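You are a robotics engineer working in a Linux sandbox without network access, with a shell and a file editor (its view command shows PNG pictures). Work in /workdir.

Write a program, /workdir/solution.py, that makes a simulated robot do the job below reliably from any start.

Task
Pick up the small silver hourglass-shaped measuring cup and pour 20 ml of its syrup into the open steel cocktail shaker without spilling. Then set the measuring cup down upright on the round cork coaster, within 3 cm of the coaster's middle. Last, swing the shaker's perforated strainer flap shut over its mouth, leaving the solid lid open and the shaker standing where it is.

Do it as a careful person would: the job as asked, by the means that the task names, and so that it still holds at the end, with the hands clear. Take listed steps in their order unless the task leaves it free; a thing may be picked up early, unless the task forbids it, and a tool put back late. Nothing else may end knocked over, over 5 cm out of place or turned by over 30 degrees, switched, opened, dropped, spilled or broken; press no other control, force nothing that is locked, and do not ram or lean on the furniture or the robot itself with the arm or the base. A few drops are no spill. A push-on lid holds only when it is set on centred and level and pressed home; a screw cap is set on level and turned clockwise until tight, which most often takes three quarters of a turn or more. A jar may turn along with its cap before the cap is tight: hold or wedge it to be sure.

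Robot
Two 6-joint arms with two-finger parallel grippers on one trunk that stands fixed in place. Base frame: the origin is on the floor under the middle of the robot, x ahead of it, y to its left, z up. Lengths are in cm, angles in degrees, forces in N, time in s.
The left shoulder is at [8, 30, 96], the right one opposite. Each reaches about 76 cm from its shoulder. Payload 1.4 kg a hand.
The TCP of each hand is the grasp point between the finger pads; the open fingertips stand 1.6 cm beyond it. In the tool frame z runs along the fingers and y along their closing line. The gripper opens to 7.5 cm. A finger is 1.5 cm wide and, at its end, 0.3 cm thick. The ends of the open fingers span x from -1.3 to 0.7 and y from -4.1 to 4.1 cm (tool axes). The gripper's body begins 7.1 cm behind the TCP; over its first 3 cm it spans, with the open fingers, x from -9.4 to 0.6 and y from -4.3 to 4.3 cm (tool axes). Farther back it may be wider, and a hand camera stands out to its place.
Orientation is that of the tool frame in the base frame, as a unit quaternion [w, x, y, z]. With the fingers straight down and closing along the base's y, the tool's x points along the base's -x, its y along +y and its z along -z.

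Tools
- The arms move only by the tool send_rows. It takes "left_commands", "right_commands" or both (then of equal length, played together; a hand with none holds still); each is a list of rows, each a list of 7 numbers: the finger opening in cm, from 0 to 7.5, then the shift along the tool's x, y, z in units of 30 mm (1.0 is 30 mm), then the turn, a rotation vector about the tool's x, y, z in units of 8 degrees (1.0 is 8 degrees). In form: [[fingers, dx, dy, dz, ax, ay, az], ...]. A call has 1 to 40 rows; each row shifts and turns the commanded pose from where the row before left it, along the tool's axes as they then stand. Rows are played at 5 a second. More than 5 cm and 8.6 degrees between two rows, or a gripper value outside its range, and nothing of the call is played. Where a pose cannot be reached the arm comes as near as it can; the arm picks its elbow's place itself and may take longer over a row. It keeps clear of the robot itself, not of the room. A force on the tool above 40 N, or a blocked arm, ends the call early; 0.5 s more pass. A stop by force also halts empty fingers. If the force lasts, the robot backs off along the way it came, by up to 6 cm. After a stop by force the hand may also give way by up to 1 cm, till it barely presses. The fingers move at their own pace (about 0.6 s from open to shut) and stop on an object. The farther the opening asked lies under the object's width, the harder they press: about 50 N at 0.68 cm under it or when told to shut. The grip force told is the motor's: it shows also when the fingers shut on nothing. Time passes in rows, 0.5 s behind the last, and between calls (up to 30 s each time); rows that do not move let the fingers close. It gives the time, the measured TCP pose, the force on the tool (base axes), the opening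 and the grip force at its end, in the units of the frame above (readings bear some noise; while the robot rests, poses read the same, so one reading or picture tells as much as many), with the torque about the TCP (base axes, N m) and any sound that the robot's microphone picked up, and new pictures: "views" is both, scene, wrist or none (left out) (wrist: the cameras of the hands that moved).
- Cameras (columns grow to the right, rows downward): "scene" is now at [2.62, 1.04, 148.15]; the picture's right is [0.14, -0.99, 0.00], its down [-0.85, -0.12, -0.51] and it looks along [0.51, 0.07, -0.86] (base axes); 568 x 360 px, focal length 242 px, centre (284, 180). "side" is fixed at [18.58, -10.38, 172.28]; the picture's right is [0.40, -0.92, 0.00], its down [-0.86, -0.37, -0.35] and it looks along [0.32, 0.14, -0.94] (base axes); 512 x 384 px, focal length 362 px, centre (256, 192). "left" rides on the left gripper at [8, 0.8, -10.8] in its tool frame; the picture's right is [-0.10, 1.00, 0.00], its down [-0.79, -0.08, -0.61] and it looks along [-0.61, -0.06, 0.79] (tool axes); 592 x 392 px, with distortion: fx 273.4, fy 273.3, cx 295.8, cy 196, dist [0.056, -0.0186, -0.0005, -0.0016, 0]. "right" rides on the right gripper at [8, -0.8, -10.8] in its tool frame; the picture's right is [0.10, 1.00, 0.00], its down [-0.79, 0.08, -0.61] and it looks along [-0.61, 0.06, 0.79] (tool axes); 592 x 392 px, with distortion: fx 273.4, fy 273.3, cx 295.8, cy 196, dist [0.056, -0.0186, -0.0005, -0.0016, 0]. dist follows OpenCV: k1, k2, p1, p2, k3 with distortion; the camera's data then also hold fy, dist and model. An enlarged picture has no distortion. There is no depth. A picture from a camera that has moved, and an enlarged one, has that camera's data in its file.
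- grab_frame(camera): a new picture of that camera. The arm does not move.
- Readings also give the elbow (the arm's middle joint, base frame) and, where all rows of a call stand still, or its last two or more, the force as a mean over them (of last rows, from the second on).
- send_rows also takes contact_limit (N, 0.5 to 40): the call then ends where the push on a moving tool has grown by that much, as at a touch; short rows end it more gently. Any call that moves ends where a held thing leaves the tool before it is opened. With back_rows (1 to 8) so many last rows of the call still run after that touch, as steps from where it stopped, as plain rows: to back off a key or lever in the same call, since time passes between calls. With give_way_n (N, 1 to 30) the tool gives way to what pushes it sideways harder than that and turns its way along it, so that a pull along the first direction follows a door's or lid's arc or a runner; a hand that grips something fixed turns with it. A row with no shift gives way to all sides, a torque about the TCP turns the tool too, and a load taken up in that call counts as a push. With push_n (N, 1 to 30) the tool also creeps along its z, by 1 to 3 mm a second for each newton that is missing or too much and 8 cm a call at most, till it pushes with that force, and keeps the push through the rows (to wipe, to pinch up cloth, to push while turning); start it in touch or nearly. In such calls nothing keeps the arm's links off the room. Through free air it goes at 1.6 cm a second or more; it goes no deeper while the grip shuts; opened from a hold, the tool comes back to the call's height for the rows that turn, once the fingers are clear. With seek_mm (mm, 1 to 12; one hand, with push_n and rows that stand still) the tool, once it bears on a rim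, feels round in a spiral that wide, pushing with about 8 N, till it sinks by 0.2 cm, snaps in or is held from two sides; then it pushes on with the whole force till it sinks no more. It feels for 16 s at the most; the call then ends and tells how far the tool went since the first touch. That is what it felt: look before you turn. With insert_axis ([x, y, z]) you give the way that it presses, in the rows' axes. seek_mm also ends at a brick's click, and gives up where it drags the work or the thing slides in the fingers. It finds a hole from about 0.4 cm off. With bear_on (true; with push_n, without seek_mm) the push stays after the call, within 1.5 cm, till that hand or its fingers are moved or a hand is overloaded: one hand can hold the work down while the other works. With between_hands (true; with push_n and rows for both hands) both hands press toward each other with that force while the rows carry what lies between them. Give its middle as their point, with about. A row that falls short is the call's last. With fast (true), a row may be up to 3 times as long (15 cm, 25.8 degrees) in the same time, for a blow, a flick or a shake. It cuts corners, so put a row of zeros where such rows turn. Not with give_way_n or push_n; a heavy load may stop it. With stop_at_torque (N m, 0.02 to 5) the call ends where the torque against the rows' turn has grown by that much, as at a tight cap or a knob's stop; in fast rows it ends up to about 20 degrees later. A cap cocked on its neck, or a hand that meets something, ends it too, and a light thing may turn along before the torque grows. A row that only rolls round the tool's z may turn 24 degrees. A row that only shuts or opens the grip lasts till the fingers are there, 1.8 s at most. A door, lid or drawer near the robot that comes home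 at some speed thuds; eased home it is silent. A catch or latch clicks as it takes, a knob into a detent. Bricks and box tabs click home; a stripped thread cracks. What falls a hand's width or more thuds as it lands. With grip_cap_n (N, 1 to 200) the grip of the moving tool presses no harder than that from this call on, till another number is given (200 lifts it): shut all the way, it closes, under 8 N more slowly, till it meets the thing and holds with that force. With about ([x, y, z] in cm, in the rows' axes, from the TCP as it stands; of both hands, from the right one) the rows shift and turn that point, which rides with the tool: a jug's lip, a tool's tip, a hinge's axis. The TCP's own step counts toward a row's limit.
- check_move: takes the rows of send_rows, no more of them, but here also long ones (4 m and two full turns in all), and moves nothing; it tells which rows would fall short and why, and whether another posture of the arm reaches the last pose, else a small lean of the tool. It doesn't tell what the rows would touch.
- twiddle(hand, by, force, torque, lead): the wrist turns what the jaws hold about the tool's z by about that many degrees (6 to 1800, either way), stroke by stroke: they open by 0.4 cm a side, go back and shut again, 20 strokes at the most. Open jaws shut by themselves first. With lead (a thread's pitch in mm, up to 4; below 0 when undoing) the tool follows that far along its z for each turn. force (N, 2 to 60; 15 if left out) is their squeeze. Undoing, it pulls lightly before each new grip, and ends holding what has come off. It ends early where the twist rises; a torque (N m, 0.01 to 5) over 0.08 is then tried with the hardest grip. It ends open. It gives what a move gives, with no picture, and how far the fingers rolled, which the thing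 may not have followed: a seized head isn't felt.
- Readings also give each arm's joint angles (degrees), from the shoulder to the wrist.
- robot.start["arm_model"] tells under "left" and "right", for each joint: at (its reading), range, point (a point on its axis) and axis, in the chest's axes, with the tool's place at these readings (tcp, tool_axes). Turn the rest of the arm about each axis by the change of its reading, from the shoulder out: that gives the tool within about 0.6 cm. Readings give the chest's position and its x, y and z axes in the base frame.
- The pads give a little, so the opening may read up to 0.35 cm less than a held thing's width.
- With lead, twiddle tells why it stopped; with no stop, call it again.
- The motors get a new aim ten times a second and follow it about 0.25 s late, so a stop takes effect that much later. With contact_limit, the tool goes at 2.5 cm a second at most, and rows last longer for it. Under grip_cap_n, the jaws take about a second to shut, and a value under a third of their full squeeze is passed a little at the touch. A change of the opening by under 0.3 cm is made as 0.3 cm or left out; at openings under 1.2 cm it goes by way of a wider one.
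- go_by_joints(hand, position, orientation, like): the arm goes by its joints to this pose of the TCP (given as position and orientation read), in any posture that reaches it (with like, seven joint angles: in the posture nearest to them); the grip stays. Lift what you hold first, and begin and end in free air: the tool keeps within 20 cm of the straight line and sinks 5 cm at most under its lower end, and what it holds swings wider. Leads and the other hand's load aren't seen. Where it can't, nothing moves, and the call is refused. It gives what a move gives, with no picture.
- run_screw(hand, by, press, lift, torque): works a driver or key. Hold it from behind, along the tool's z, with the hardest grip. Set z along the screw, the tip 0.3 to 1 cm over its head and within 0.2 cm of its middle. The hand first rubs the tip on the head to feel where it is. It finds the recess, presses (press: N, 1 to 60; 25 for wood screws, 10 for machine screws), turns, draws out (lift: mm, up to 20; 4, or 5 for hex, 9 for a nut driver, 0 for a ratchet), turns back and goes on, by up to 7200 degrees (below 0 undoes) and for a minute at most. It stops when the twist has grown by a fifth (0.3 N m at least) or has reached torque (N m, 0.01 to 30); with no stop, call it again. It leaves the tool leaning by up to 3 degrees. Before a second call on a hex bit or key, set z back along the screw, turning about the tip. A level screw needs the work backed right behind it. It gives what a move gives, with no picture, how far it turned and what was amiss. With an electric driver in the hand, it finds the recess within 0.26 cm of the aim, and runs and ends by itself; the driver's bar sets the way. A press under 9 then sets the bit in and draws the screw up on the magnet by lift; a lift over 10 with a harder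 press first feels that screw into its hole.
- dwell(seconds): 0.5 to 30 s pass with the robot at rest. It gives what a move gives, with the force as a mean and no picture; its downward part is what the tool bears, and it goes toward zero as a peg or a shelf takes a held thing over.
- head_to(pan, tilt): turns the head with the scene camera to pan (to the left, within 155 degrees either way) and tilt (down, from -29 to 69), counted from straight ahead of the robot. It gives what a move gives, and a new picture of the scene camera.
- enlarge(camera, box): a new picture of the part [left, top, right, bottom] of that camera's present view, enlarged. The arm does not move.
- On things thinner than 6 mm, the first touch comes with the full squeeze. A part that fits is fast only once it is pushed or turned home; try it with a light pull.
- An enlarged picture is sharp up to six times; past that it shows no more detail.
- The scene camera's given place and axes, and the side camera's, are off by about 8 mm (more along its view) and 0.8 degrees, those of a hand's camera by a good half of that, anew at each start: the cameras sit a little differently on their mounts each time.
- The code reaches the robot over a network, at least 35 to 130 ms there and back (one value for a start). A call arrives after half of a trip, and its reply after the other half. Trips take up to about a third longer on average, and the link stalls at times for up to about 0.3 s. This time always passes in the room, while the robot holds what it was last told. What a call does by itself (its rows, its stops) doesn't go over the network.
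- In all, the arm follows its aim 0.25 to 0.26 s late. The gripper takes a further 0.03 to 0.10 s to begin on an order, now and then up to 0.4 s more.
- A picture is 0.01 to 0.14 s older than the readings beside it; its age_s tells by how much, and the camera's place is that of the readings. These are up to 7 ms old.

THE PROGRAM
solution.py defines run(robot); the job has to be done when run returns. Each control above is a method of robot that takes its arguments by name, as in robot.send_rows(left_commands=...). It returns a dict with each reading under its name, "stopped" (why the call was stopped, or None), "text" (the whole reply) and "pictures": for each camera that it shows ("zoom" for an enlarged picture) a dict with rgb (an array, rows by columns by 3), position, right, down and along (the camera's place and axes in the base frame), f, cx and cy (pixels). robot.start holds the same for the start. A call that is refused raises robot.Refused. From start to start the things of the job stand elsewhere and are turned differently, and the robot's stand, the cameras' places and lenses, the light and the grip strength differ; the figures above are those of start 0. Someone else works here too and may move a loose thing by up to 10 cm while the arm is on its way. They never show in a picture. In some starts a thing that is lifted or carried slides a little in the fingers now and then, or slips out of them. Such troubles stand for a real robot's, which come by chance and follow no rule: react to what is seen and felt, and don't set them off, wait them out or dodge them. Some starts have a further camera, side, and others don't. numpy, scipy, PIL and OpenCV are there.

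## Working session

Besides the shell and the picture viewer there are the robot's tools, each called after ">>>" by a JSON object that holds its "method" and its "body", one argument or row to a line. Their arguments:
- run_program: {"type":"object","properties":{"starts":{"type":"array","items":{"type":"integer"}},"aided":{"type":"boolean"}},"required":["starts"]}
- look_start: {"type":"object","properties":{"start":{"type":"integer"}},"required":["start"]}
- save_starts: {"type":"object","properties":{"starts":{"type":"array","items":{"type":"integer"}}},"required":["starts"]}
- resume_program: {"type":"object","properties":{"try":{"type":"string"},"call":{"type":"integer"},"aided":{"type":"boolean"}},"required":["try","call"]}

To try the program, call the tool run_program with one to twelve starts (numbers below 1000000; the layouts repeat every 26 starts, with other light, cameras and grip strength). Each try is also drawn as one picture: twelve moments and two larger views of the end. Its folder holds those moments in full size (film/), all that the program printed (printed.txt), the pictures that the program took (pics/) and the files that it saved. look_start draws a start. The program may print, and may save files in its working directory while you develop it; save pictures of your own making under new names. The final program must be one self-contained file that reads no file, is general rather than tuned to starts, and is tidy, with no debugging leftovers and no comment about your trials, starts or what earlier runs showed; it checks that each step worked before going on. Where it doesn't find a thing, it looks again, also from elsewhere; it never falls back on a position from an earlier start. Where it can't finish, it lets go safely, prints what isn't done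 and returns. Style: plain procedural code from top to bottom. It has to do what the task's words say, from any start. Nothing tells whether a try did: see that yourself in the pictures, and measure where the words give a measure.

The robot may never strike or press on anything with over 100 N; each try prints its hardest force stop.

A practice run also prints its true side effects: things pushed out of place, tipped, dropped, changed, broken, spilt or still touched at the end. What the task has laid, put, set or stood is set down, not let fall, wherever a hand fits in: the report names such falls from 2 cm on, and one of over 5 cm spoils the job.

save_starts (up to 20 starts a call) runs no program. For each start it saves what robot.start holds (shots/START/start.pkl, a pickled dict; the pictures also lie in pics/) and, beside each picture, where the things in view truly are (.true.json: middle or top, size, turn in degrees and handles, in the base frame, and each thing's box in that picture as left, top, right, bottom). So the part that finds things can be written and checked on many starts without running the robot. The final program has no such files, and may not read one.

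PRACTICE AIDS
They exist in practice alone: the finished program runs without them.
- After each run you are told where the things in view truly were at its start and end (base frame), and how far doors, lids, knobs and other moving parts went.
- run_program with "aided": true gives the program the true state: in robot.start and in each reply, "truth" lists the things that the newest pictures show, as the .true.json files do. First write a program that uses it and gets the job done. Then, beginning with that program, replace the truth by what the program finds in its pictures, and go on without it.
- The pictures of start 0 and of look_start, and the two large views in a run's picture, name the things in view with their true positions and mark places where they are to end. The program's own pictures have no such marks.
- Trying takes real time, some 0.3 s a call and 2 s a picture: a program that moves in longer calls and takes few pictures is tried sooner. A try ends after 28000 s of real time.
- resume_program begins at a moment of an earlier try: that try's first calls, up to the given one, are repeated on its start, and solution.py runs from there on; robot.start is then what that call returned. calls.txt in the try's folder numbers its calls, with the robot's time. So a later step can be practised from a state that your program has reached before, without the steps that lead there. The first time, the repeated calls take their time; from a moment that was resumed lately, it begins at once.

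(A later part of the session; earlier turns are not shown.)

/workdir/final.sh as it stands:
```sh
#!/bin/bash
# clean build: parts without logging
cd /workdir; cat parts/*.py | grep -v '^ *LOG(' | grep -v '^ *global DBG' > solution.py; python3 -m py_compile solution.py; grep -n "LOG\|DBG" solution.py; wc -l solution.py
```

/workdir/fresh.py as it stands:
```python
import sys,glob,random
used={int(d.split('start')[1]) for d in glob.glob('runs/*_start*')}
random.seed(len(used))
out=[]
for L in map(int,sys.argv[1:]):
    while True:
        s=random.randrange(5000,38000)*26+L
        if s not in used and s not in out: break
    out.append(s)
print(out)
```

>>> {"method": "run_program", "body": {
  "starts": [785499,142054,820713,416611,164076,624179]
}}

```text
start 785499: the program ran to its end; ended at 154 s after 121 calls; force stops 0; side effects: none; picture: runs/064_start785499/film.png
truly, at the start (base frame, cm): jigger middle [41.2, 11.0, 76.4], turned -128.0 degrees; left cocktail shaker middle [69.0, 3.0, 79.9], turned 19.0 degrees; coaster middle [42.1, -2.1, 72.3], turned 147.0 degrees; left cocktail shaker strainer middle [72.0, 5.7, 92.5], turned to 102.0 degrees (shut 0.0, open 104.0); shot glass middle [53.7, 25.4, 75.0], turned 45.0 degrees; glasswasher start button middle [50.9, -22.6, 64.1], slid to -0.0 (shut 0.0, open 0.2); glasswasher program dial middle [31.9, -4.9, 64.7], turned to 0.0 degrees (shut 0.0, open 240.0); left cocktail shaker lid middle [64.1, 3.5, 91.9], turned to 102.1 degrees (shut 0.0, open 104.0)
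truly, at the end (base frame, cm): jigger middle [41.2, 11.0, 76.4], turned -128.0 degrees; left cocktail shaker middle [68.9, 3.0, 79.9], turned 19.0 degrees; coaster middle [42.1, -2.1, 72.3], turned 147.0 degrees; left cocktail shaker strainer middle [69.1, 1.0, 87.5], turned to 0.0 degrees (shut 0.0, open 104.0); shot glass middle [53.7, 25.4, 75.0], turned 45.0 degrees; glasswasher start button middle [50.9, -22.6, 64.1], slid to -0.0 (shut 0.0, open 0.2); glasswasher program dial middle [31.9, -4.9, 64.7], turned to 0.0 degrees (shut 0.0, open 240.0)
truly, parts that move: left cocktail shaker strainer turns from 0 (shut) to 104 (open) degrees: 102 at the start, 0 to 102 on the way, 0 at the end; glasswasher start button slides from 0 (shut) to 2 (open) mm: -0 at the start, -0 to -0 on the way, -0 at the end; glasswasher program dial turns from 0 (shut) to 240 (open) degrees: 0 at the start, 0 to 0 on the way, 0 at the end; left cocktail shaker lid turns from 0 (shut) to 104 (open) degrees: 102.1 at the start, 102.1 to 104 on the way, 104 at the end; machine isolator switch turns from 0 (shut) to 90 (open) degrees: 90 at the start, 90 to 90 on the way, 90 at the end
stroke 1 from 103.0 mode 1
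Trouble: the hand found nothing to bear on
stroke 2 from 43.0 mode 1
Done.
real 267 s

start 142054: the program ran to its end; ended at 155 s after 111 calls; force stops 0; side effects: none; picture: runs/064_start142054/film.png
truly, at the start (base frame, cm): jigger middle [37.1, 3.9, 76.4], turned 82.0 degrees; left cocktail shaker middle [75.1, 13.4, 79.9], turned -2.0 degrees; coaster middle [64.1, 3.7, 72.3], turned 26.0 degrees; left cocktail shaker strainer middle [78.8, 14.8, 92.5], turned to 102.0 degrees (shut 0.0, open 104.0); shot glass middle [58.8, 30.5, 75.0], turned 45.0 degrees; glasswasher start button middle [50.9, -22.6, 64.1], slid to -0.0 (shut 0.0, open 0.2); left cocktail shaker lid middle [70.7, 15.7, 91.9], turned to 102.1 degrees (shut 0.0, open 104.0); glasswasher program dial middle [31.9, -4.9, 64.7], turned to 0.0 degrees (shut 0.0, open 240.0)
truly, at the end (base frame, cm): jigger middle [37.1, 3.9, 76.4], turned 82.0 degrees; left cocktail shaker middle [75.1, 13.4, 79.9], turned -3.0 degrees; coaster middle [64.1, 3.7, 72.3], turned 26.0 degrees; left cocktail shaker strainer middle [74.6, 11.5, 87.5], turned to -0.0 degrees (shut 0.0, open 104.0); shot glass middle [58.8, 30.5, 75.0], turned 45.0 degrees; glasswasher start button middle [50.9, -22.6, 64.1], slid to -0.0 (shut 0.0, open 0.2); glasswasher program dial middle [31.9, -4.9, 64.7], turned to 0.0 degrees (shut 0.0, open 240.0)
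truly, parts that move: left cocktail shaker strainer turns from 0 (shut) to 104 (open) degrees: 102 at the start, -0 to 102 on the way, -0 at the end; glasswasher start button slides from 0 (shut) to 2 (open) mm: -0 at the start, -0 to -0 on the way, -0 at the end; left cocktail shaker lid turns from 0 (shut) to 104 (open) degrees: 102.1 at the start, 102.1 to 103.7 on the way, 103.7 at the end; glasswasher program dial turns from 0 (shut) to 240 (open) degrees: 0 at the start, 0 to 0 on the way, 0 at the end; machine isolator switch turns from 0 (shut) to 90 (open) degrees: 90 at the start, 90 to 90 on the way, 90 at the end
stroke 1 from 102.0 mode 2
Trouble: the hand found nothing to bear on
stroke 2 from 10.0 mode 2
Done.
real 292 s

start 820713: the program ran to its end; ended at 165 s after 129 calls; force stops 0; side effects: none; picture: runs/064_start820713/film.png
truly, at the start (base frame, cm): jigger middle [46.0, 1.3, 76.4], turned -148.0 degrees; left cocktail shaker middle [72.8, 9.4, 79.9], turned -21.0 degrees; coaster middle [52.9, -11.2, 72.3], turned 61.0 degrees; left cocktail shaker strainer middle [76.8, 9.5, 92.5], turned to 102.0 degrees (shut 0.0, open 104.0); glasswasher start button middle [47.4, -26.2, 64.1], slid to -0.0 (shut 0.0, open 0.2); shot glass middle [61.3, 16.9, 75.0], turned 45.0 degrees; glasswasher program dial middle [28.3, -8.4, 64.7], turned to 0.0 degrees (shut 0.0, open 240.0); left cocktail shaker lid middle [69.5, 13.0, 91.9], turned to 102.1 degrees (shut 0.0, open 104.0)
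truly, at the end (base frame, cm): jigger middle [46.0, 1.3, 76.4], turned -148.0 degrees; left cocktail shaker middle [73.0, 9.3, 79.9], turned -23.0 degrees; coaster middle [52.9, -11.2, 72.3], turned 61.0 degrees; left cocktail shaker strainer middle [71.8, 7.7, 87.5], turned to -0.0 degrees (shut 0.0, open 104.0); glasswasher start button middle [47.4, -26.2, 64.1], slid to -0.0 (shut 0.0, open 0.2); glasswasher program dial middle [28.3, -8.4, 64.7], turned to 0.0 degrees (shut 0.0, open 240.0); shot glass middle [61.3, 16.9, 75.0], turned 45.0 degrees
truly, parts that move: left cocktail shaker strainer turns from 0 (shut) to 104 (open) degrees: 102 at the start, -0 to 102 on the way, -0 at the end; glasswasher start button slides from 0 (shut) to 2 (open) mm: -0 at the start, -0 to -0 on the way, -0 at the end; glasswasher program dial turns from 0 (shut) to 240 (open) degrees: 0 at the start, 0 to 0 on the way, 0 at the end; left cocktail shaker lid turns from 0 (shut) to 104 (open) degrees: 102.1 at the start, 102.1 to 104 on the way, 104 at the end; machine isolator switch turns from 0 (shut) to 90 (open) degrees: 90 at the start, 90 to 90 on the way, 90 at the end
stroke 1 from 102.0 mode 1
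Trouble: the hand found nothing to bear on
stroke 2 from 38.0 mode 1
Done.
real 314 s

start 416611: the program ran to its end; ended at 120 s after 90 calls; force stops 0; side effects: none; picture: runs/064_start416611/film.png
truly, at the start (base frame, cm): jigger middle [41.2, 11.0, 76.4], turned -128.0 degrees; left cocktail shaker middle [69.0, 3.0, 79.9], turned 19.0 degrees; coaster middle [42.1, -2.1, 72.3], turned 147.0 degrees; left cocktail shaker strainer middle [72.0, 5.7, 92.5], turned to 102.0 degrees (shut 0.0, open 104.0); shot glass middle [53.7, 25.4, 75.0], turned 45.0 degrees; glasswasher start button middle [50.9, -22.6, 64.1], slid to -0.0 (shut 0.0, open 0.2); glasswasher program dial middle [31.9, -4.9, 64.7], turned to 0.0 degrees (shut 0.0, open 240.0); left cocktail shaker lid middle [64.1, 3.5, 91.9], turned to 102.1 degrees (shut 0.0, open 104.0)
truly, at the end (base frame, cm): jigger middle [41.2, 11.0, 76.4], turned -128.0 degrees; left cocktail shaker middle [69.1, 2.8, 79.9], turned 17.0 degrees; coaster middle [42.1, -2.1, 72.3], turned 147.0 degrees; left cocktail shaker strainer middle [69.2, 0.8, 87.5], turned to -0.0 degrees (shut 0.0, open 104.0); shot glass middle [53.7, 25.4, 75.0], turned 45.0 degrees; glasswasher start button middle [50.9, -22.6, 64.1], slid to -0.0 (shut 0.0, open 0.2); glasswasher program dial middle [31.9, -4.9, 64.7], turned to 0.0 degrees (shut 0.0, open 240.0)
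truly, parts that move: left cocktail shaker strainer turns from 0 (shut) to 104 (open) degrees: 102 at the start, -0 to 102 on the way, -0 at the end; glasswasher start button slides from 0 (shut) to 2 (open) mm: -0 at the start, -0 to -0 on the way, -0 at the end; glasswasher program dial turns from 0 (shut) to 240 (open) degrees: 0 at the start, 0 to 0 on the way, 0 at the end; left cocktail shaker lid turns from 0 (shut) to 104 (open) degrees: 102.1 at the start, 102.1 to 102.9 on the way, 102.9 at the end; machine isolator switch turns from 0 (shut) to 90 (open) degrees: 90 at the start, 90 to 90 on the way, 90 at the end
stroke 1 from 103.0 mode 0
stroke 2 from 54.0 mode 0
Done.
real 217 s

start 164076: the program ran to its end; ended at 156 s after 115 calls; force stops 0; side effects: none; picture: runs/064_start164076/film.png
truly, at the start (base frame, cm): jigger middle [37.1, 3.9, 76.4], turned 82.0 degrees; left cocktail shaker middle [75.1, 13.4, 79.9], turned -2.0 degrees; coaster middle [64.1, 3.7, 72.3], turned 26.0 degrees; left cocktail shaker strainer middle [78.8, 14.8, 92.5], turned to 102.0 degrees (shut 0.0, open 104.0); shot glass middle [58.8, 30.5, 75.0], turned 45.0 degrees; glasswasher start button middle [50.9, -22.6, 64.1], slid to -0.0 (shut 0.0, open 0.2); left cocktail shaker lid middle [70.7, 15.7, 91.9], turned to 102.1 degrees (shut 0.0, open 104.0); glasswasher program dial middle [31.9, -4.9, 64.7], turned to 0.0 degrees (shut 0.0, open 240.0)
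truly, at the end (base frame, cm): jigger middle [37.1, 3.9, 76.4], turned 82.0 degrees; left cocktail shaker middle [75.1, 13.2, 79.9], turned 1.0 degrees; coaster middle [64.1, 3.7, 72.3], turned 26.0 degrees; left cocktail shaker strainer middle [74.8, 11.2, 87.5], turned to 0.1 degrees (shut 0.0, open 104.0); shot glass middle [58.8, 30.5, 75.0], turned 45.0 degrees; glasswasher start button middle [50.9, -22.6, 64.1], slid to -0.0 (shut 0.0, open 0.2); glasswasher program dial middle [31.9, -4.9, 64.7], turned to 0.0 degrees (shut 0.0, open 240.0)
truly, parts that move: left cocktail shaker strainer turns from 0 (shut) to 104 (open) degrees: 102 at the start, 0.1 to 102 on the way, 0.1 at the end; glasswasher start button slides from 0 (shut) to 2 (open) mm: -0 at the start, -0 to -0 on the way, -0 at the end; left cocktail shaker lid turns from 0 (shut) to 104 (open) degrees: 102.1 at the start, 102.1 to 104 on the way, 104 at the end; glasswasher program dial turns from 0 (shut) to 240 (open) degrees: 0 at the start, 0 to 0 on the way, 0 at the end; machine isolator switch turns from 0 (shut) to 90 (open) degrees: 90 at the start, 90 to 90 on the way, 90 at the end
stroke 1 from 104.0 mode 1
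Trouble: the hand found nothing to bear on
stroke 2 from 52.0 mode 1
Done.
real 277 s

start 624179: the program ran to its end; ended at 152 s after 112 calls; force stops 0; side effects: none; picture: runs/064_start624179/film.png
truly, at the start (base frame, cm): jigger middle [46.0, 1.3, 76.4], turned -148.0 degrees; left cocktail shaker middle [72.8, 9.4, 79.9], turned -21.0 degrees; coaster middle [52.9, -11.2, 72.3], turned 61.0 degrees; left cocktail shaker strainer middle [76.8, 9.5, 92.5], turned to 102.0 degrees (shut 0.0, open 104.0); glasswasher start button middle [47.4, -26.2, 64.1], slid to -0.0 (shut 0.0, open 0.2); shot glass middle [61.3, 16.9, 75.0], turned 45.0 degrees; glasswasher program dial middle [28.3, -8.4, 64.7], turned to 0.0 degrees (shut 0.0, open 240.0); left cocktail shaker lid middle [69.5, 13.0, 91.9], turned to 102.1 degrees (shut 0.0, open 104.0)
truly, at the end (base frame, cm): jigger middle [46.0, 1.3, 76.4], turned -148.0 degrees; left cocktail shaker middle [72.9, 9.4, 79.9], turned -23.0 degrees; coaster middle [52.9, -11.2, 72.3], turned 61.0 degrees; left cocktail shaker strainer middle [71.8, 7.7, 87.5], turned to -0.0 degrees (shut 0.0, open 104.0); glasswasher start button middle [47.4, -26.2, 64.1], slid to -0.0 (shut 0.0, open 0.2); glasswasher program dial middle [28.3, -8.4, 64.7], turned to 0.0 degrees (shut 0.0, open 240.0); shot glass middle [61.3, 16.9, 75.0], turned 45.0 degrees
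truly, parts that move: left cocktail shaker strainer turns from 0 (shut) to 104 (open) degrees: 102 at the start, -0 to 102 on the way, -0 at the end; glasswasher start button slides from 0 (shut) to 2 (open) mm: -0 at the start, -0 to -0 on the way, -0 at the end; glasswasher program dial turns from 0 (shut) to 240 (open) degrees: 0 at the start, 0 to 0 on the way, 0 at the end; left cocktail shaker lid turns from 0 (shut) to 104 (open) degrees: 102.1 at the start, 102.1 to 104 on the way, 104 at the end; machine isolator switch turns from 0 (shut) to 90 (open) degrees: 90 at the start, 90 to 90 on the way, 90 at the end
stroke 1 from 102.0 mode 0
Trouble: the hand found nothing to bear on
stroke 2 from 53.0 mode 0
Done.
real 279 s
```

```bash
cd /workdir && ./final.sh; python3 unused.py; cp solution.py solution_065.py; rm -rf parts_v14; cp -r parts parts_v14; diff solution_060.py solution.py; python3 fresh.py 13 6 24 13 16 23 1 8 19 11 13 6
```

```text
1781 solution.py
coaster_outline unused locals {'eye'}
top_outline unused locals {'eye'}
finger_outline unused locals {'eye'}
calibrate unused locals {'eye'}
shut_strainer unused locals {'job'}
check_cup unused locals {'arms'}
undefined []
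1176c1176
<     """The merit of the best way to pour, low and to the side, as (yaw, side, short, heights at POUR_TILTS)."""
---
>     """The cost and the merit of the best way to pour, low and to the side, and that way as (yaw, side, short, heights at POUR_TILTS)."""
1188c1188
<     total = cost[:, 0] + 0.006 * np.abs(np.abs(options[:, 1]) - 90) + 0.25 * options[:, 2]
---
>     total = cost[:, 0] + 0.006 * np.abs(np.abs(options[:, 1]) - 90) + 0.6 * options[:, 2]
1193c1193
<     return min(rating[h, t, k] for t, h in enumerate(steps)), (*options[k], heights[steps])
---
>     return total.min(), min(rating[h, t, k] for t, h in enumerate(steps)), (*options[k], heights[steps])
1521c1521
<         rating, plan = plan_pour(arm["hand"], scene, grip_of(arm["cup"]))
---
>         _, rating, plan = plan_pour(arm["hand"], scene, grip_of(arm["cup"]))
1546c1546
<     plan = plan_pour(arm["hand"], scene, grip_of(arm["cup"]))[1]
---
>     plan = plan_pour(arm["hand"], scene, grip_of(arm["cup"]))[2]
1572a1573,1585
> def press_home(robot, arm, scene, height):
>     """Press the strainer onto the mouth. It thuds as it comes home, else it is pressed harder.
> 
>     If the fingers have slipped past it, it stands part open behind them. So their way back leads out of its arc, not along it.
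>     """
>     scene["opening"] = FLAP_OPEN / 2
>     arm["way_back"] = [arm["pose"], plan_clearing(arm["hand"], scene, arm["pose"])]
>     press_down(robot, arm, height, 1.2)
>     if not arm["thud"]:
>         press_down(robot, arm, height, 2.5)
>     scene["opening"] = 0.0
> 
> 
1574c1587
<     """One stroke of the shut fingers that swings the strainer toward the mouth. It thuds as it comes home, else it is pressed harder."""
---
>     """One stroke of the shut fingers that swings the strainer toward the mouth."""
1596,1598c1609
<         press_down(robot, arm, poses[-3][0][2], 1.2)
<         if not arm["thud"]:
<             press_down(robot, arm, poses[-3][0][2], 2.5)
---
>         press_home(robot, arm, scene, poses[-3][0][2])
1649c1660
<     hand = max(SIDE, key=lambda hand: min(plan_pour(hand, scene, grip)[0], 0.45) + 0.01 * SIDE[hand])
---
>     hand = min(SIDE, key=lambda hand: plan_pour(hand, scene, grip)[0] - 0.12 * SIDE[hand])
[483899, 444450, 949414, 941317, 161814, 773211, 314679, 172440, 573631, 719483, 976937, 385092]
```

>>> {"method": "run_program", "body": {
  "starts": [483899,444450,949414,941317,161814,773211,314679,172440,573631,719483,976937,385092]
}}

```text
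start 483899: the program ran to its end; ended at 376 s after 297 calls; force stops 0; side effects: none; picture: runs/065_start483899/film.png
truly, at the start (base frame, cm): jigger middle [41.2, 11.0, 76.4], turned -128.0 degrees; left cocktail shaker middle [69.0, 3.0, 79.9], turned 19.0 degrees; coaster middle [42.1, -2.1, 72.3], turned 147.0 degrees; left cocktail shaker strainer middle [72.0, 5.7, 92.5], turned to 102.0 degrees (shut 0.0, open 104.0); shot glass middle [53.7, 25.4, 75.0], turned 45.0 degrees; glasswasher start button middle [50.9, -22.6, 64.1], slid to -0.0 (shut 0.0, open 0.2); glasswasher program dial middle [31.9, -4.9, 64.7], turned to 0.0 degrees (shut 0.0, open 240.0); left cocktail shaker lid middle [64.1, 3.5, 91.9], turned to 102.1 degrees (shut 0.0, open 104.0)
truly, at the end (base frame, cm): jigger middle [42.7, -3.1, 77.0], turned -125.0 degrees; left cocktail shaker middle [69.0, 3.0, 79.9], turned 19.0 degrees; coaster middle [42.2, -2.1, 72.3], turned 147.0 degrees; left cocktail shaker strainer middle [69.2, 1.0, 87.5], turned to -0.0 degrees (shut 0.0, open 104.0); shot glass middle [53.7, 25.4, 75.0], turned 45.0 degrees; glasswasher start button middle [50.9, -22.6, 64.1], slid to -0.0 (shut 0.0, open 0.2); glasswasher program dial middle [31.9, -4.9, 64.7], turned to 0.0 degrees (shut 0.0, open 240.0)
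truly, parts that move: left cocktail shaker strainer turns from 0 (shut) to 104 (open) degrees: 102 at the start, -0 to 102.2 on the way, -0 at the end; glasswasher start button slides from 0 (shut) to 2 (open) mm: -0 at the start, -0 to -0 on the way, -0 at the end; glasswasher program dial turns from 0 (shut) to 240 (open) degrees: 0 at the start, 0 to 0 on the way, 0 at the end; left cocktail shaker lid turns from 0 (shut) to 104 (open) degrees: 102.1 at the start, 102.1 to 103.6 on the way, 103.6 at the end; glasswasher door turns from 0 (shut) to 88 (open) degrees: -0 at the start, -0 to -0 on the way, -0 at the end; glasswasher power button slides from 0 (shut) to 2 (open) mm: -0 at the start, -0 to -0 on the way, -0 at the end; machine isolator switch turns from 0 (shut) to 90 (open) degrees: 90 at the start, 90 to 90 on the way, 90 at the end
Poured 21.1 ml of 24.9 ml.
Done.

start 444450: the program ran to its end; ended at 289 s after 230 calls; force stops 0; side effects: none; picture: runs/065_start444450/film.png
truly, at the start (base frame, cm): jigger middle [45.7, 26.5, 76.4], turned -86.0 degrees; left cocktail shaker middle [65.1, -9.2, 79.9], turned -102.0 degrees; coaster middle [37.0, -3.8, 72.3], turned 27.0 degrees; left cocktail shaker strainer middle [65.8, -13.2, 92.5], turned to 102.0 degrees (shut 0.0, open 104.0); glasswasher program dial middle [29.1, 19.0, 64.7], turned to 0.0 degrees (shut 0.0, open 240.0); glasswasher start button middle [30.0, -7.0, 64.1], slid to -0.0 (shut 0.0, open 0.2); shot glass middle [70.3, 14.1, 75.0], turned 0.0 degrees; bottle cooler door middle [34.9, -51.6, 49.8], turned to 0.0 degrees (shut 0.0, open 112.0); left cocktail shaker lid middle [68.1, -5.3, 91.9], turned to 102.1 degrees (shut 0.0, open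 104.0)
truly, at the end (base frame, cm): jigger middle [37.8, -4.4, 77.0], turned -87.0 degrees; left cocktail shaker middle [65.1, -9.2, 79.9], turned -102.0 degrees; coaster middle [37.0, -3.8, 72.3], turned 27.0 degrees; left cocktail shaker strainer middle [63.2, -8.4, 87.5], turned to -0.0 degrees (shut 0.0, open 104.0); glasswasher power button middle [30.0, 29.0, 64.1], slid to -0.0 (shut 0.0, open 0.2); glasswasher program dial middle [29.1, 19.0, 64.7], turned to 0.0 degrees (shut 0.0, open 240.0); glasswasher start button middle [30.0, -7.0, 64.1], slid to -0.0 (shut 0.0, open 0.2)
truly, parts that move: left cocktail shaker strainer turns from 0 (shut) to 104 (open) degrees: 102 at the start, -0 to 102.2 on the way, -0 at the end; glasswasher program dial turns from 0 (shut) to 240 (open) degrees: 0 at the start, 0 to 0 on the way, 0 at the end; glasswasher start button slides from 0 (shut) to 2 (open) mm: -0 at the start, -0 to -0 on the way, -0 at the end; bottle cooler door turns from 0 (shut) to 112 (open) degrees: 0 at the start, 0 to 0 on the way, 0 at the end; left cocktail shaker lid turns from 0 (shut) to 104 (open) degrees: 102.1 at the start, 102.1 to 103.4 on the way, 103.4 at the end; glasswasher power button slides from 0 (shut) to 2 (open) mm: -0 at the start, -0 to -0 on the way, -0 at the end; glasswasher door turns from 0 (shut) to 88 (open) degrees: -0 at the start, -0 to -0 on the way, -0 at the end; machine isolator switch turns from 0 (shut) to 90 (open) degrees: 90 at the start, 90 to 90 on the way, 90 at the end
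Poured 20.1 ml of 25.5 ml.
Done.

start 949414: the program ran to its end; ended at 335 s after 269 calls; force stops 0; side effects: none; picture: runs/065_start949414/film.png
truly, at the start (base frame, cm): jigger middle [40.4, -2.5, 76.4], turned 171.0 degrees; left cocktail shaker middle [71.6, -4.1, 79.9], turned -101.0 degrees; coaster middle [59.3, -17.2, 72.3], turned 89.0 degrees; left cocktail shaker strainer middle [72.4, -8.0, 92.5], turned to 102.0 degrees (shut 0.0, open 104.0); glasswasher start button middle [47.4, -40.3, 64.1], slid to -0.0 (shut 0.0, open 0.2); glasswasher program dial middle [28.3, -22.6, 64.7], turned to 0.0 degrees (shut 0.0, open 240.0); shot glass middle [59.0, 5.1, 75.0], turned 45.0 degrees
truly, at the end (base frame, cm): jigger middle [60.1, -17.0, 77.0], turned -110.0 degrees; left cocktail shaker middle [71.7, -4.1, 79.9], turned -101.0 degrees; coaster middle [59.3, -17.2, 72.3], turned 89.0 degrees; left cocktail shaker strainer middle [69.8, -3.3, 87.5], turned to -0.0 degrees (shut 0.0, open 104.0); glasswasher program dial middle [28.3, -22.6, 64.7], turned to 0.0 degrees (shut 0.0, open 240.0)
truly, parts that move: left cocktail shaker strainer turns from 0 (shut) to 104 (open) degrees: 102 at the start, -0 to 102.1 on the way, -0 at the end; glasswasher start button slides from 0 (shut) to 2 (open) mm: -0 at the start, -0 to -0 on the way, -0 at the end; glasswasher program dial turns from 0 (shut) to 240 (open) degrees: 0 at the start, 0 to 0 on the way, 0 at the end; left cocktail shaker lid turns from 0 (shut) to 104 (open) degrees: 102.1 at the start, 102.1 to 102.8 on the way, 102.8 at the end; glasswasher door turns from 0 (shut) to 88 (open) degrees: -0 at the start, -0 to -0 on the way, -0 at the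 end; machine isolator switch turns from 0 (shut) to 90 (open) degrees: 90 at the start, 90 to 90 on the way, 90 at the end
Poured 19.4 ml of 25.0 ml.
Done.

start 941317: the program ran to its end; ended at 394 s after 305 calls; force stops 0; side effects: none; picture: runs/065_start941317/film.png
truly, at the start (base frame, cm): jigger middle [41.2, 11.0, 76.4], turned -128.0 degrees; left cocktail shaker middle [69.0, 3.0, 79.9], turned 19.0 degrees; coaster middle [42.1, -2.1, 72.3], turned 147.0 degrees; left cocktail shaker strainer middle [72.0, 5.7, 92.5], turned to 102.0 degrees (shut 0.0, open 104.0); shot glass middle [53.7, 25.4, 75.0], turned 45.0 degrees; glasswasher start button middle [50.9, -22.6, 64.1], slid to -0.0 (shut 0.0, open 0.2); glasswasher program dial middle [31.9, -4.9, 64.7], turned to 0.0 degrees (shut 0.0, open 240.0); left cocktail shaker lid middle [64.1, 3.5, 91.9], turned to 102.1 degrees (shut 0.0, open 104.0)
truly, at the end (base frame, cm): jigger middle [42.9, -1.2, 77.0], turned -134.0 degrees; left cocktail shaker middle [66.6, 1.7, 79.9], turned 17.0 degrees; coaster middle [42.2, -2.1, 72.3], turned 147.0 degrees; left cocktail shaker strainer middle [66.8, -0.3, 87.5], turned to 0.0 degrees (shut 0.0, open 104.0); shot glass middle [53.7, 25.4, 75.0], turned 45.0 degrees; glasswasher start button middle [50.9, -22.6, 64.1], slid to -0.0 (shut 0.0, open 0.2); glasswasher program dial middle [31.9, -4.9, 64.7], turned to 0.0 degrees (shut 0.0, open 240.0)
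truly, parts that move: left cocktail shaker strainer turns from 0 (shut) to 104 (open) degrees: 102 at the start, 0 to 102.1 on the way, 0 at the end; glasswasher start button slides from 0 (shut) to 2 (open) mm: -0 at the start, -0 to -0 on the way, -0 at the end; glasswasher program dial turns from 0 (shut) to 240 (open) degrees: 0 at the start, 0 to 0 on the way, 0 at the end; left cocktail shaker lid turns from 0 (shut) to 104 (open) degrees: 102.1 at the start, 99 to 104 on the way, 104 at the end; glasswasher door turns from 0 (shut) to 88 (open) degrees: -0 at the start, -0 to -0 on the way, -0 at the end; glasswasher power button slides from 0 (shut) to 2 (open) mm: -0 at the start, -0 to -0 on the way, -0 at the end; machine isolator switch turns from 0 (shut) to 90 (open) degrees: 90 at the start, 90 to 90 on the way, 90 at the end
Poured 20.9 ml of 24.9 ml.
Trouble: the shaker has been moved
Done.

start 161814: the program ran to its end; ended at 351 s after 287 calls; force stops 0; side effects: none; picture: runs/065_start161814/film.png
truly, at the start (base frame, cm): jigger middle [37.1, 3.9, 76.4], turned 82.0 degrees; left cocktail shaker middle [75.1, 13.4, 79.9], turned -2.0 degrees; coaster middle [64.1, 3.7, 72.3], turned 26.0 degrees; left cocktail shaker strainer middle [78.8, 14.8, 92.5], turned to 102.0 degrees (shut 0.0, open 104.0); shot glass middle [58.8, 30.5, 75.0], turned 45.0 degrees; glasswasher start button middle [50.9, -22.6, 64.1], slid to -0.0 (shut 0.0, open 0.2); left cocktail shaker lid middle [70.7, 15.7, 91.9], turned to 102.1 degrees (shut 0.0, open 104.0); glasswasher program dial middle [31.9, -4.9, 64.7], turned to 0.0 degrees (shut 0.0, open 240.0)
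truly, at the end (base frame, cm): jigger middle [64.6, 3.3, 77.0], turned 81.0 degrees; left cocktail shaker middle [74.8, 13.4, 79.9], turned -5.0 degrees; coaster middle [64.1, 3.7, 72.3], turned 26.0 degrees; left cocktail shaker strainer middle [74.2, 11.5, 87.5], turned to -0.0 degrees (shut 0.0, open 104.0); shot glass middle [58.8, 30.5, 75.0], turned 45.0 degrees; glasswasher start button middle [50.9, -22.6, 64.1], slid to -0.0 (shut 0.0, open 0.2)
truly, parts that move: left cocktail shaker strainer turns from 0 (shut) to 104 (open) degrees: 102 at the start, -0 to 102.1 on the way, -0 at the end; glasswasher start button slides from 0 (shut) to 2 (open) mm: -0 at the start, -0 to -0 on the way, -0 at the end; left cocktail shaker lid turns from 0 (shut) to 104 (open) degrees: 102.1 at the start, 102.1 to 104 on the way, 104 at the end; glasswasher program dial turns from 0 (shut) to 240 (open) degrees: 0 at the start, 0 to 0 on the way, 0 at the end; glasswasher door turns from 0 (shut) to 88 (open) degrees: -0 at the start, -0 to -0 on the way, -0 at the end; glasswasher power button slides from 0 (shut) to 2 (open) mm: -0 at the start, -0 to -0 on the way, -0 at the end; machine isolator switch turns from 0 (shut) to 90 (open) degrees: 90 at the start, 90 to 90 on the way, 90 at the end
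Poured 20.9 ml of 24.7 ml.
Done.

start 773211: the program ran to its end; ended at 362 s after 304 calls; force stops 0; side effects: none; picture: runs/065_start773211/film.png
truly, at the start (base frame, cm): jigger middle [46.0, 1.3, 76.4], turned -148.0 degrees; left cocktail shaker middle [72.8, 9.4, 79.9], turned -21.0 degrees; coaster middle [52.9, -11.2, 72.3], turned 61.0 degrees; left cocktail shaker strainer middle [76.8, 9.5, 92.5], turned to 102.0 degrees (shut 0.0, open 104.0); glasswasher start button middle [47.4, -26.2, 64.1], slid to -0.0 (shut 0.0, open 0.2); shot glass middle [61.3, 16.9, 75.0], turned 45.0 degrees; glasswasher program dial middle [28.3, -8.4, 64.7], turned to 0.0 degrees (shut 0.0, open 240.0); left cocktail shaker lid middle [69.5, 13.0, 91.9], turned to 102.1 degrees (shut 0.0, open 104.0)
truly, at the end (base frame, cm): jigger middle [53.5, -10.6, 77.0], turned -158.0 degrees; left cocktail shaker middle [73.0, 9.4, 79.9], turned -19.0 degrees; coaster middle [52.9, -11.2, 72.3], turned 61.0 degrees; left cocktail shaker strainer middle [72.0, 7.7, 87.5], turned to -0.0 degrees (shut 0.0, open 104.0); glasswasher start button middle [47.4, -26.2, 64.1], slid to -0.0 (shut 0.0, open 0.2); glasswasher program dial middle [28.3, -8.4, 64.7], turned to 0.0 degrees (shut 0.0, open 240.0); shot glass middle [61.3, 16.9, 75.0], turned 45.0 degrees
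truly, parts that move: left cocktail shaker strainer turns from 0 (shut) to 104 (open) degrees: 102 at the start, -0 to 102.2 on the way, -0 at the end; glasswasher start button slides from 0 (shut) to 2 (open) mm: -0 at the start, -0 to -0 on the way, -0 at the end; glasswasher program dial turns from 0 (shut) to 240 (open) degrees: 0 at the start, 0 to 0 on the way, 0 at the end; left cocktail shaker lid turns from 0 (shut) to 104 (open) degrees: 102.1 at the start, 102.1 to 104 on the way, 104 at the end; glasswasher door turns from 0 (shut) to 88 (open) degrees: -0 at the start, -0 to -0 on the way, -0 at the end; machine isolator switch turns from 0 (shut) to 90 (open) degrees: 90 at the start, 90 to 90 on the way, 90 at the end
Poured 21.0 ml of 24.9 ml.
Done.

start 314679: the program ran to its end; ended at 265 s after 218 calls; force stops 0; side effects: none; picture: runs/065_start314679/film.png
truly, at the start (base frame, cm): jigger middle [35.4, 13.3, 76.4], turned 33.0 degrees; left cocktail shaker middle [73.3, 1.4, 79.9], turned -121.0 degrees; coaster middle [51.7, -6.6, 72.3], turned 110.0 degrees; left cocktail shaker strainer middle [72.7, -2.6, 92.5], turned to 102.0 degrees (shut 0.0, open 104.0); shot glass middle [55.9, 22.3, 75.0], turned 45.0 degrees; glasswasher start button middle [47.4, -26.2, 64.1], slid to -0.0 (shut 0.0, open 0.2); glasswasher program dial middle [28.3, -8.4, 64.7], turned to 0.0 degrees (shut 0.0, open 240.0)
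truly, at the end (base frame, cm): jigger middle [52.3, -6.1, 77.0], turned 37.0 degrees; left cocktail shaker middle [73.3, 1.4, 79.9], turned -121.0 degrees; coaster middle [51.7, -6.6, 72.3], turned 110.0 degrees; left cocktail shaker strainer middle [71.8, 2.7, 87.5], turned to -0.0 degrees (shut 0.0, open 104.0); shot glass middle [55.9, 22.3, 75.0], turned 45.0 degrees; glasswasher start button middle [47.4, -26.2, 64.1], slid to -0.0 (shut 0.0, open 0.2); glasswasher program dial middle [28.3, -8.4, 64.7], turned to 0.0 degrees (shut 0.0, open 240.0)
truly, parts that move: left cocktail shaker strainer turns from 0 (shut) to 104 (open) degrees: 102 at the start, -0 to 102.1 on the way, -0 at the end; glasswasher start button slides from 0 (shut) to 2 (open) mm: -0 at the start, -0 to -0 on the way, -0 at the end; glasswasher program dial turns from 0 (shut) to 240 (open) degrees: 0 at the start, 0 to 0 on the way, 0 at the end; glasswasher door turns from 0 (shut) to 88 (open) degrees: -0 at the start, -0 to -0 on the way, -0 at the end; left cocktail shaker lid turns from 0 (shut) to 104 (open) degrees: 102.1 at the start, 102.1 to 103.1 on the way, 103.1 at the end; machine isolator switch turns from 0 (shut) to 90 (open) degrees: 90 at the start, 90 to 90 on the way, 90 at the end
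Poured 21.0 ml of 25.0 ml.
Done.

start 172440: the program ran to its end; ended at 300 s after 263 calls; force stops 0; side effects: none; picture: runs/065_start172440/film.png
truly, at the start (base frame, cm): jigger middle [35.1, 5.2, 76.4], turned -62.0 degrees; left cocktail shaker middle [70.6, 6.9, 79.9], turned 1.0 degrees; coaster middle [56.3, -13.7, 72.3], turned 112.0 degrees; left cocktail shaker strainer middle [74.3, 8.5, 92.5], turned to 102.0 degrees (shut 0.0, open 104.0); glasswasher start button middle [50.9, -29.7, 64.1], slid to -0.0 (shut 0.0, open 0.2); shot glass middle [64.6, 29.3, 75.0], turned 45.0 degrees; glasswasher program dial middle [31.9, -12.0, 64.7], turned to 0.0 degrees (shut 0.0, open 240.0); left cocktail shaker lid middle [66.1, 8.9, 91.9], turned to 102.1 degrees (shut 0.0, open 104.0)
truly, at the end (base frame, cm): jigger middle [57.0, -13.8, 77.0], turned -40.0 degrees; left cocktail shaker middle [70.6, 6.9, 79.9], turned 0.0 degrees; coaster middle [56.3, -13.7, 72.3], turned 112.0 degrees; left cocktail shaker strainer middle [70.2, 5.0, 87.5], turned to 0.2 degrees (shut 0.0, open 104.0); glasswasher start button middle [50.9, -29.7, 64.1], slid to -0.0 (shut 0.0, open 0.2); glasswasher program dial middle [31.9, -12.0, 64.7], turned to 0.0 degrees (shut 0.0, open 240.0); shot glass middle [64.6, 29.3, 75.0], turned 45.0 degrees; glasswasher power button middle [25.4, -4.3, 64.1], slid to -0.0 (shut 0.0, open 0.2); left cocktail shaker lid middle [66.1, 9.1, 91.8], turned to 103.5 degrees (shut 0.0, open 104.0)
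truly, parts that move: left cocktail shaker strainer turns from 0 (shut) to 104 (open) degrees: 102 at the start, 0.2 to 102.1 on the way, 0.2 at the end; glasswasher start button slides from 0 (shut) to 2 (open) mm: -0 at the start, -0 to -0 on the way, -0 at the end; glasswasher program dial turns from 0 (shut) to 240 (open) degrees: 0 at the start, 0 to 0 on the way, 0 at the end; left cocktail shaker lid turns from 0 (shut) to 104 (open) degrees: 102.1 at the start, 102.1 to 103.5 on the way, 103.5 at the end; glasswasher power button slides from 0 (shut) to 2 (open) mm: -0 at the start, -0 to -0 on the way, -0 at the end; glasswasher door turns from 0 (shut) to 88 (open) degrees: -0 at the start, -0 to -0 on the way, -0 at the end; machine isolator switch turns from 0 (shut) to 90 (open) degrees: 90 at the start, 90 to 90 on the way, 90 at the end
Poured 21.3 ml of 24.5 ml.
Done.

start 573631: the program ran to its end; ended at 271 s after 220 calls; force stops 0; side effects: none; picture: runs/065_start573631/film.png
truly, at the start (base frame, cm): jigger middle [38.1, 12.4, 76.4], turned -77.0 degrees; left cocktail shaker middle [55.5, 14.3, 79.9], turned 65.0 degrees; coaster middle [58.5, -16.2, 72.3], turned 152.0 degrees; left cocktail shaker strainer middle [55.7, 18.3, 92.5], turned to 102.0 degrees (shut 0.0, open 104.0); left cocktail shaker lid middle [51.7, 11.1, 91.9], turned to 102.1 degrees (shut 0.0, open 104.0); shot glass middle [60.4, 24.9, 75.0], turned 45.0 degrees; glasswasher start button middle [50.9, -22.6, 64.1], slid to -0.0 (shut 0.0, open 0.2); glasswasher program dial middle [31.9, -4.9, 64.7], turned to 0.0 degrees (shut 0.0, open 240.0)
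truly, at the end (base frame, cm): jigger middle [59.0, -15.9, 77.0], turned 12.0 degrees; left cocktail shaker middle [55.5, 14.2, 79.9], turned 64.0 degrees; coaster middle [58.5, -16.2, 72.3], turned 152.0 degrees; left cocktail shaker strainer middle [57.1, 13.0, 87.5], turned to -0.0 degrees (shut 0.0, open 104.0); left cocktail shaker lid middle [51.6, 11.1, 91.8], turned to 102.8 degrees (shut 0.0, open 104.0); shot glass middle [60.4, 24.9, 75.0], turned 45.0 degrees; glasswasher start button middle [50.9, -22.6, 64.1], slid to -0.0 (shut 0.0, open 0.2); glasswasher program dial middle [31.9, -4.9, 64.7], turned to 0.0 degrees (shut 0.0, open 240.0)
truly, parts that move: left cocktail shaker strainer turns from 0 (shut) to 104 (open) degrees: 102 at the start, -0 to 102.1 on the way, -0 at the end; left cocktail shaker lid turns from 0 (shut) to 104 (open) degrees: 102.1 at the start, 102.1 to 102.8 on the way, 102.8 at the end; glasswasher start button slides from 0 (shut) to 2 (open) mm: -0 at the start, -0 to -0 on the way, -0 at the end; glasswasher program dial turns from 0 (shut) to 240 (open) degrees: 0 at the start, 0 to 0 on the way, 0 at the end; glasswasher door turns from 0 (shut) to 88 (open) degrees: -0 at the start, -0 to -0 on the way, -0 at the end; machine isolator switch turns from 0 (shut) to 90 (open) degrees: 90 at the start, 90 to 90 on the way, 90 at the end
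Poured 20.7 ml of 24.9 ml.
Done.

start 719483: the program ran to its end; ended at 496 s after 379 calls; force stops 0; side effects: none; picture: runs/065_start719483/film.png
truly, at the start (base frame, cm): jigger middle [46.3, 1.6, 76.4], turned -121.0 degrees; left cocktail shaker middle [66.8, 9.8, 79.9], turned 42.0 degrees; coaster middle [67.3, -7.9, 72.3], turned -127.0 degrees; left cocktail shaker strainer middle [68.5, 13.4, 92.5], turned to 102.0 degrees (shut 0.0, open 104.0); shot glass middle [61.8, 26.4, 75.0], turned 45.0 degrees; glasswasher start button middle [50.9, -29.7, 64.1], slid to -0.0 (shut 0.0, open 0.2); glasswasher program dial middle [31.9, -12.0, 64.7], turned to 0.0 degrees (shut 0.0, open 240.0); left cocktail shaker lid middle [62.1, 8.4, 91.9], turned to 102.1 degrees (shut 0.0, open 104.0)
truly, at the end (base frame, cm): jigger middle [67.7, -7.9, 77.0], turned -128.0 degrees; left cocktail shaker middle [66.8, 9.8, 79.9], turned 42.0 degrees; coaster middle [67.3, -7.9, 72.3], turned -127.0 degrees; left cocktail shaker strainer middle [67.8, 8.1, 87.5], turned to -0.0 degrees (shut 0.0, open 104.0); shot glass middle [61.8, 26.4, 75.0], turned 45.0 degrees; glasswasher start button middle [50.9, -29.7, 64.1], slid to -0.0 (shut 0.0, open 0.2); glasswasher program dial middle [31.9, -12.0, 64.7], turned to 0.0 degrees (shut 0.0, open 240.0); left cocktail shaker lid middle [62.0, 8.4, 91.8], turned to 104.0 degrees (shut 0.0, open 104.0); glasswasher power button middle [25.4, -4.3, 64.1], slid to -0.0 (shut 0.0, open 0.2)
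truly, parts that move: left cocktail shaker strainer turns from 0 (shut) to 104 (open) degrees: 102 at the start, -0 to 102.1 on the way, -0 at the end; glasswasher start button slides from 0 (shut) to 2 (open) mm: -0 at the start, -0 to -0 on the way, -0 at the end; glasswasher program dial turns from 0 (shut) to 240 (open) degrees: 0 at the start, 0 to 0 on the way, 0 at the end; left cocktail shaker lid turns from 0 (shut) to 104 (open) degrees: 102.1 at the start, 102.1 to 104 on the way, 104 at the end; glasswasher door turns from 0 (shut) to 88 (open) degrees: -0 at the start, -0 to -0 on the way, -0 at the end; machine isolator switch turns from 0 (shut) to 90 (open) degrees: 90 at the start, 90 to 90 on the way, 90 at the end; glasswasher power button slides from 0 (shut) to 2 (open) mm: -0 at the start, -0 to -0 on the way, -0 at the end
Poured 20.5 ml of 25.0 ml.
Done.

start 976937: the program ran to its end; ended at 377 s after 308 calls; force stops 0; side effects: none; picture: runs/065_start976937/film.png
truly, at the start (base frame, cm): jigger middle [41.2, 11.0, 76.4], turned -128.0 degrees; left cocktail shaker middle [69.0, 3.0, 79.9], turned 19.0 degrees; coaster middle [42.1, -2.1, 72.3], turned 147.0 degrees; left cocktail shaker strainer middle [72.0, 5.7, 92.5], turned to 102.0 degrees (shut 0.0, open 104.0); shot glass middle [53.7, 25.4, 75.0], turned 45.0 degrees; glasswasher start button middle [50.9, -22.6, 64.1], slid to -0.0 (shut 0.0, open 0.2); glasswasher program dial middle [31.9, -4.9, 64.7], turned to 0.0 degrees (shut 0.0, open 240.0); left cocktail shaker lid middle [64.1, 3.5, 91.9], turned to 102.1 degrees (shut 0.0, open 104.0)
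truly, at the end (base frame, cm): jigger middle [42.6, -2.9, 77.0], turned -126.0 degrees; left cocktail shaker middle [69.2, 2.7, 79.9], turned 13.0 degrees; coaster middle [42.2, -2.1, 72.3], turned 147.0 degrees; left cocktail shaker strainer middle [69.3, 0.7, 87.5], turned to -0.0 degrees (shut 0.0, open 104.0); shot glass middle [53.7, 25.4, 75.0], turned 45.0 degrees; glasswasher start button middle [50.9, -22.6, 64.1], slid to -0.0 (shut 0.0, open 0.2); glasswasher program dial middle [31.9, -4.9, 64.7], turned to 0.0 degrees (shut 0.0, open 240.0)
truly, parts that move: left cocktail shaker strainer turns from 0 (shut) to 104 (open) degrees: 102 at the start, -0 to 102.1 on the way, -0 at the end; glasswasher start button slides from 0 (shut) to 2 (open) mm: -0 at the start, -0 to -0 on the way, -0 at the end; glasswasher program dial turns from 0 (shut) to 240 (open) degrees: 0 at the start, 0 to 0 on the way, 0 at the end; left cocktail shaker lid turns from 0 (shut) to 104 (open) degrees: 102.1 at the start, 102.1 to 104 on the way, 104 at the end; glasswasher door turns from 0 (shut) to 88 (open) degrees: -0 at the start, -0 to -0 on the way, -0 at the end; glasswasher power button slides from 0 (shut) to 2 (open) mm: -0 at the start, -0 to -0 on the way, -0 at the end; machine isolator switch turns from 0 (shut) to 90 (open) degrees: 90 at the start, 90 to 90 on the way, 90 at the end
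Poured 20.9 ml of 25.1 ml.
Trouble: the left arm didn't get through: it fell short
Done.

start 385092: the program ran to its end; ended at 1176 s after 1067 calls; force stops 0; side effects: none; picture: runs/065_start385092/film.png
truly, at the start (base frame, cm): jigger middle [45.7, 26.5, 76.4], turned -86.0 degrees; left cocktail shaker middle [65.1, -9.2, 79.9], turned -102.0 degrees; coaster middle [37.0, -3.8, 72.3], turned 27.0 degrees; left cocktail shaker strainer middle [65.8, -13.2, 92.5], turned to 102.0 degrees (shut 0.0, open 104.0); glasswasher program dial middle [29.1, 19.0, 64.7], turned to 0.0 degrees (shut 0.0, open 240.0); glasswasher start button middle [30.0, -7.0, 64.1], slid to -0.0 (shut 0.0, open 0.2); shot glass middle [70.3, 14.1, 75.0], turned 0.0 degrees; bottle cooler door middle [34.9, -51.6, 49.8], turned to 0.0 degrees (shut 0.0, open 112.0); left cocktail shaker lid middle [68.1, -5.3, 91.9], turned to 102.1 degrees (shut 0.0, open 104.0)
truly, at the end (base frame, cm): jigger middle [37.4, 19.8, 76.4], turned -88.0 degrees; left cocktail shaker middle [65.1, -9.2, 79.9], turned -102.0 degrees; coaster middle [37.0, -3.8, 72.3], turned 27.0 degrees; left cocktail shaker strainer middle [65.8, -13.2, 92.5], turned to 102.0 degrees (shut 0.0, open 104.0); glasswasher program dial middle [29.1, 19.0, 64.7], turned to 0.0 degrees (shut 0.0, open 240.0); glasswasher start button middle [30.0, -7.0, 64.1], slid to -0.0 (shut 0.0, open 0.2)
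truly, parts that move: left cocktail shaker strainer turns from 0 (shut) to 104 (open) degrees: 102 at the start, 102 to 102 on the way, 102 at the end; glasswasher program dial turns from 0 (shut) to 240 (open) degrees: 0 at the start, 0 to 0 on the way, 0 at the end; glasswasher start button slides from 0 (shut) to 2 (open) mm: -0 at the start, -0 to -0 on the way, -0 at the end; bottle cooler door turns from 0 (shut) to 112 (open) degrees: 0 at the start, 0 to 0 on the way, 0 at the end; left cocktail shaker lid turns from 0 (shut) to 104 (open) degrees: 102.1 at the start, 102.1 to 102.1 on the way, 102.1 at the end; glasswasher power button slides from 0 (shut) to 2 (open) mm: -0 at the start, -0 to -0 on the way, -0 at the end; glasswasher door turns from 0 (shut) to 88 (open) degrees: -0 at the start, -0 to -0 on the way, -0 at the end
Trouble: the cup's waist is out of reach
Trouble: the cup's waist is out of reach
Trouble: the cup's waist is out of reach
Trouble: the cup's waist is out of reach
Trouble: the cup's waist is out of reach
Trouble: the cup's waist is out of reach
Trouble: the cup's waist is out of reach
Trouble: the cup's waist is out of reach
Trouble: the cup's waist is out of reach
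Trouble: the cup's waist is out of reach
Trouble: the cup's waist is out of reach
Trouble: the cup's waist is out of reach
Trouble: the cup's waist is out of reach
Trouble: the cup's waist is out of reach
Trouble: the cup's waist is out of reach
Trouble: the cup's waist is out of reach
Trouble: the cup's waist is out of reach
Trouble: the cup's waist is out of reach
Trouble: the cup's waist is out of reach
Trouble: the cup's waist is out of reach
Trouble: the cup's waist is out of reach
Trouble: the cup's waist is out of reach
Not done or not confirmed: pouring 20 ml, setting the cup on the coaster, shutting the strainer, seeing that the cup is still on the coaster
```

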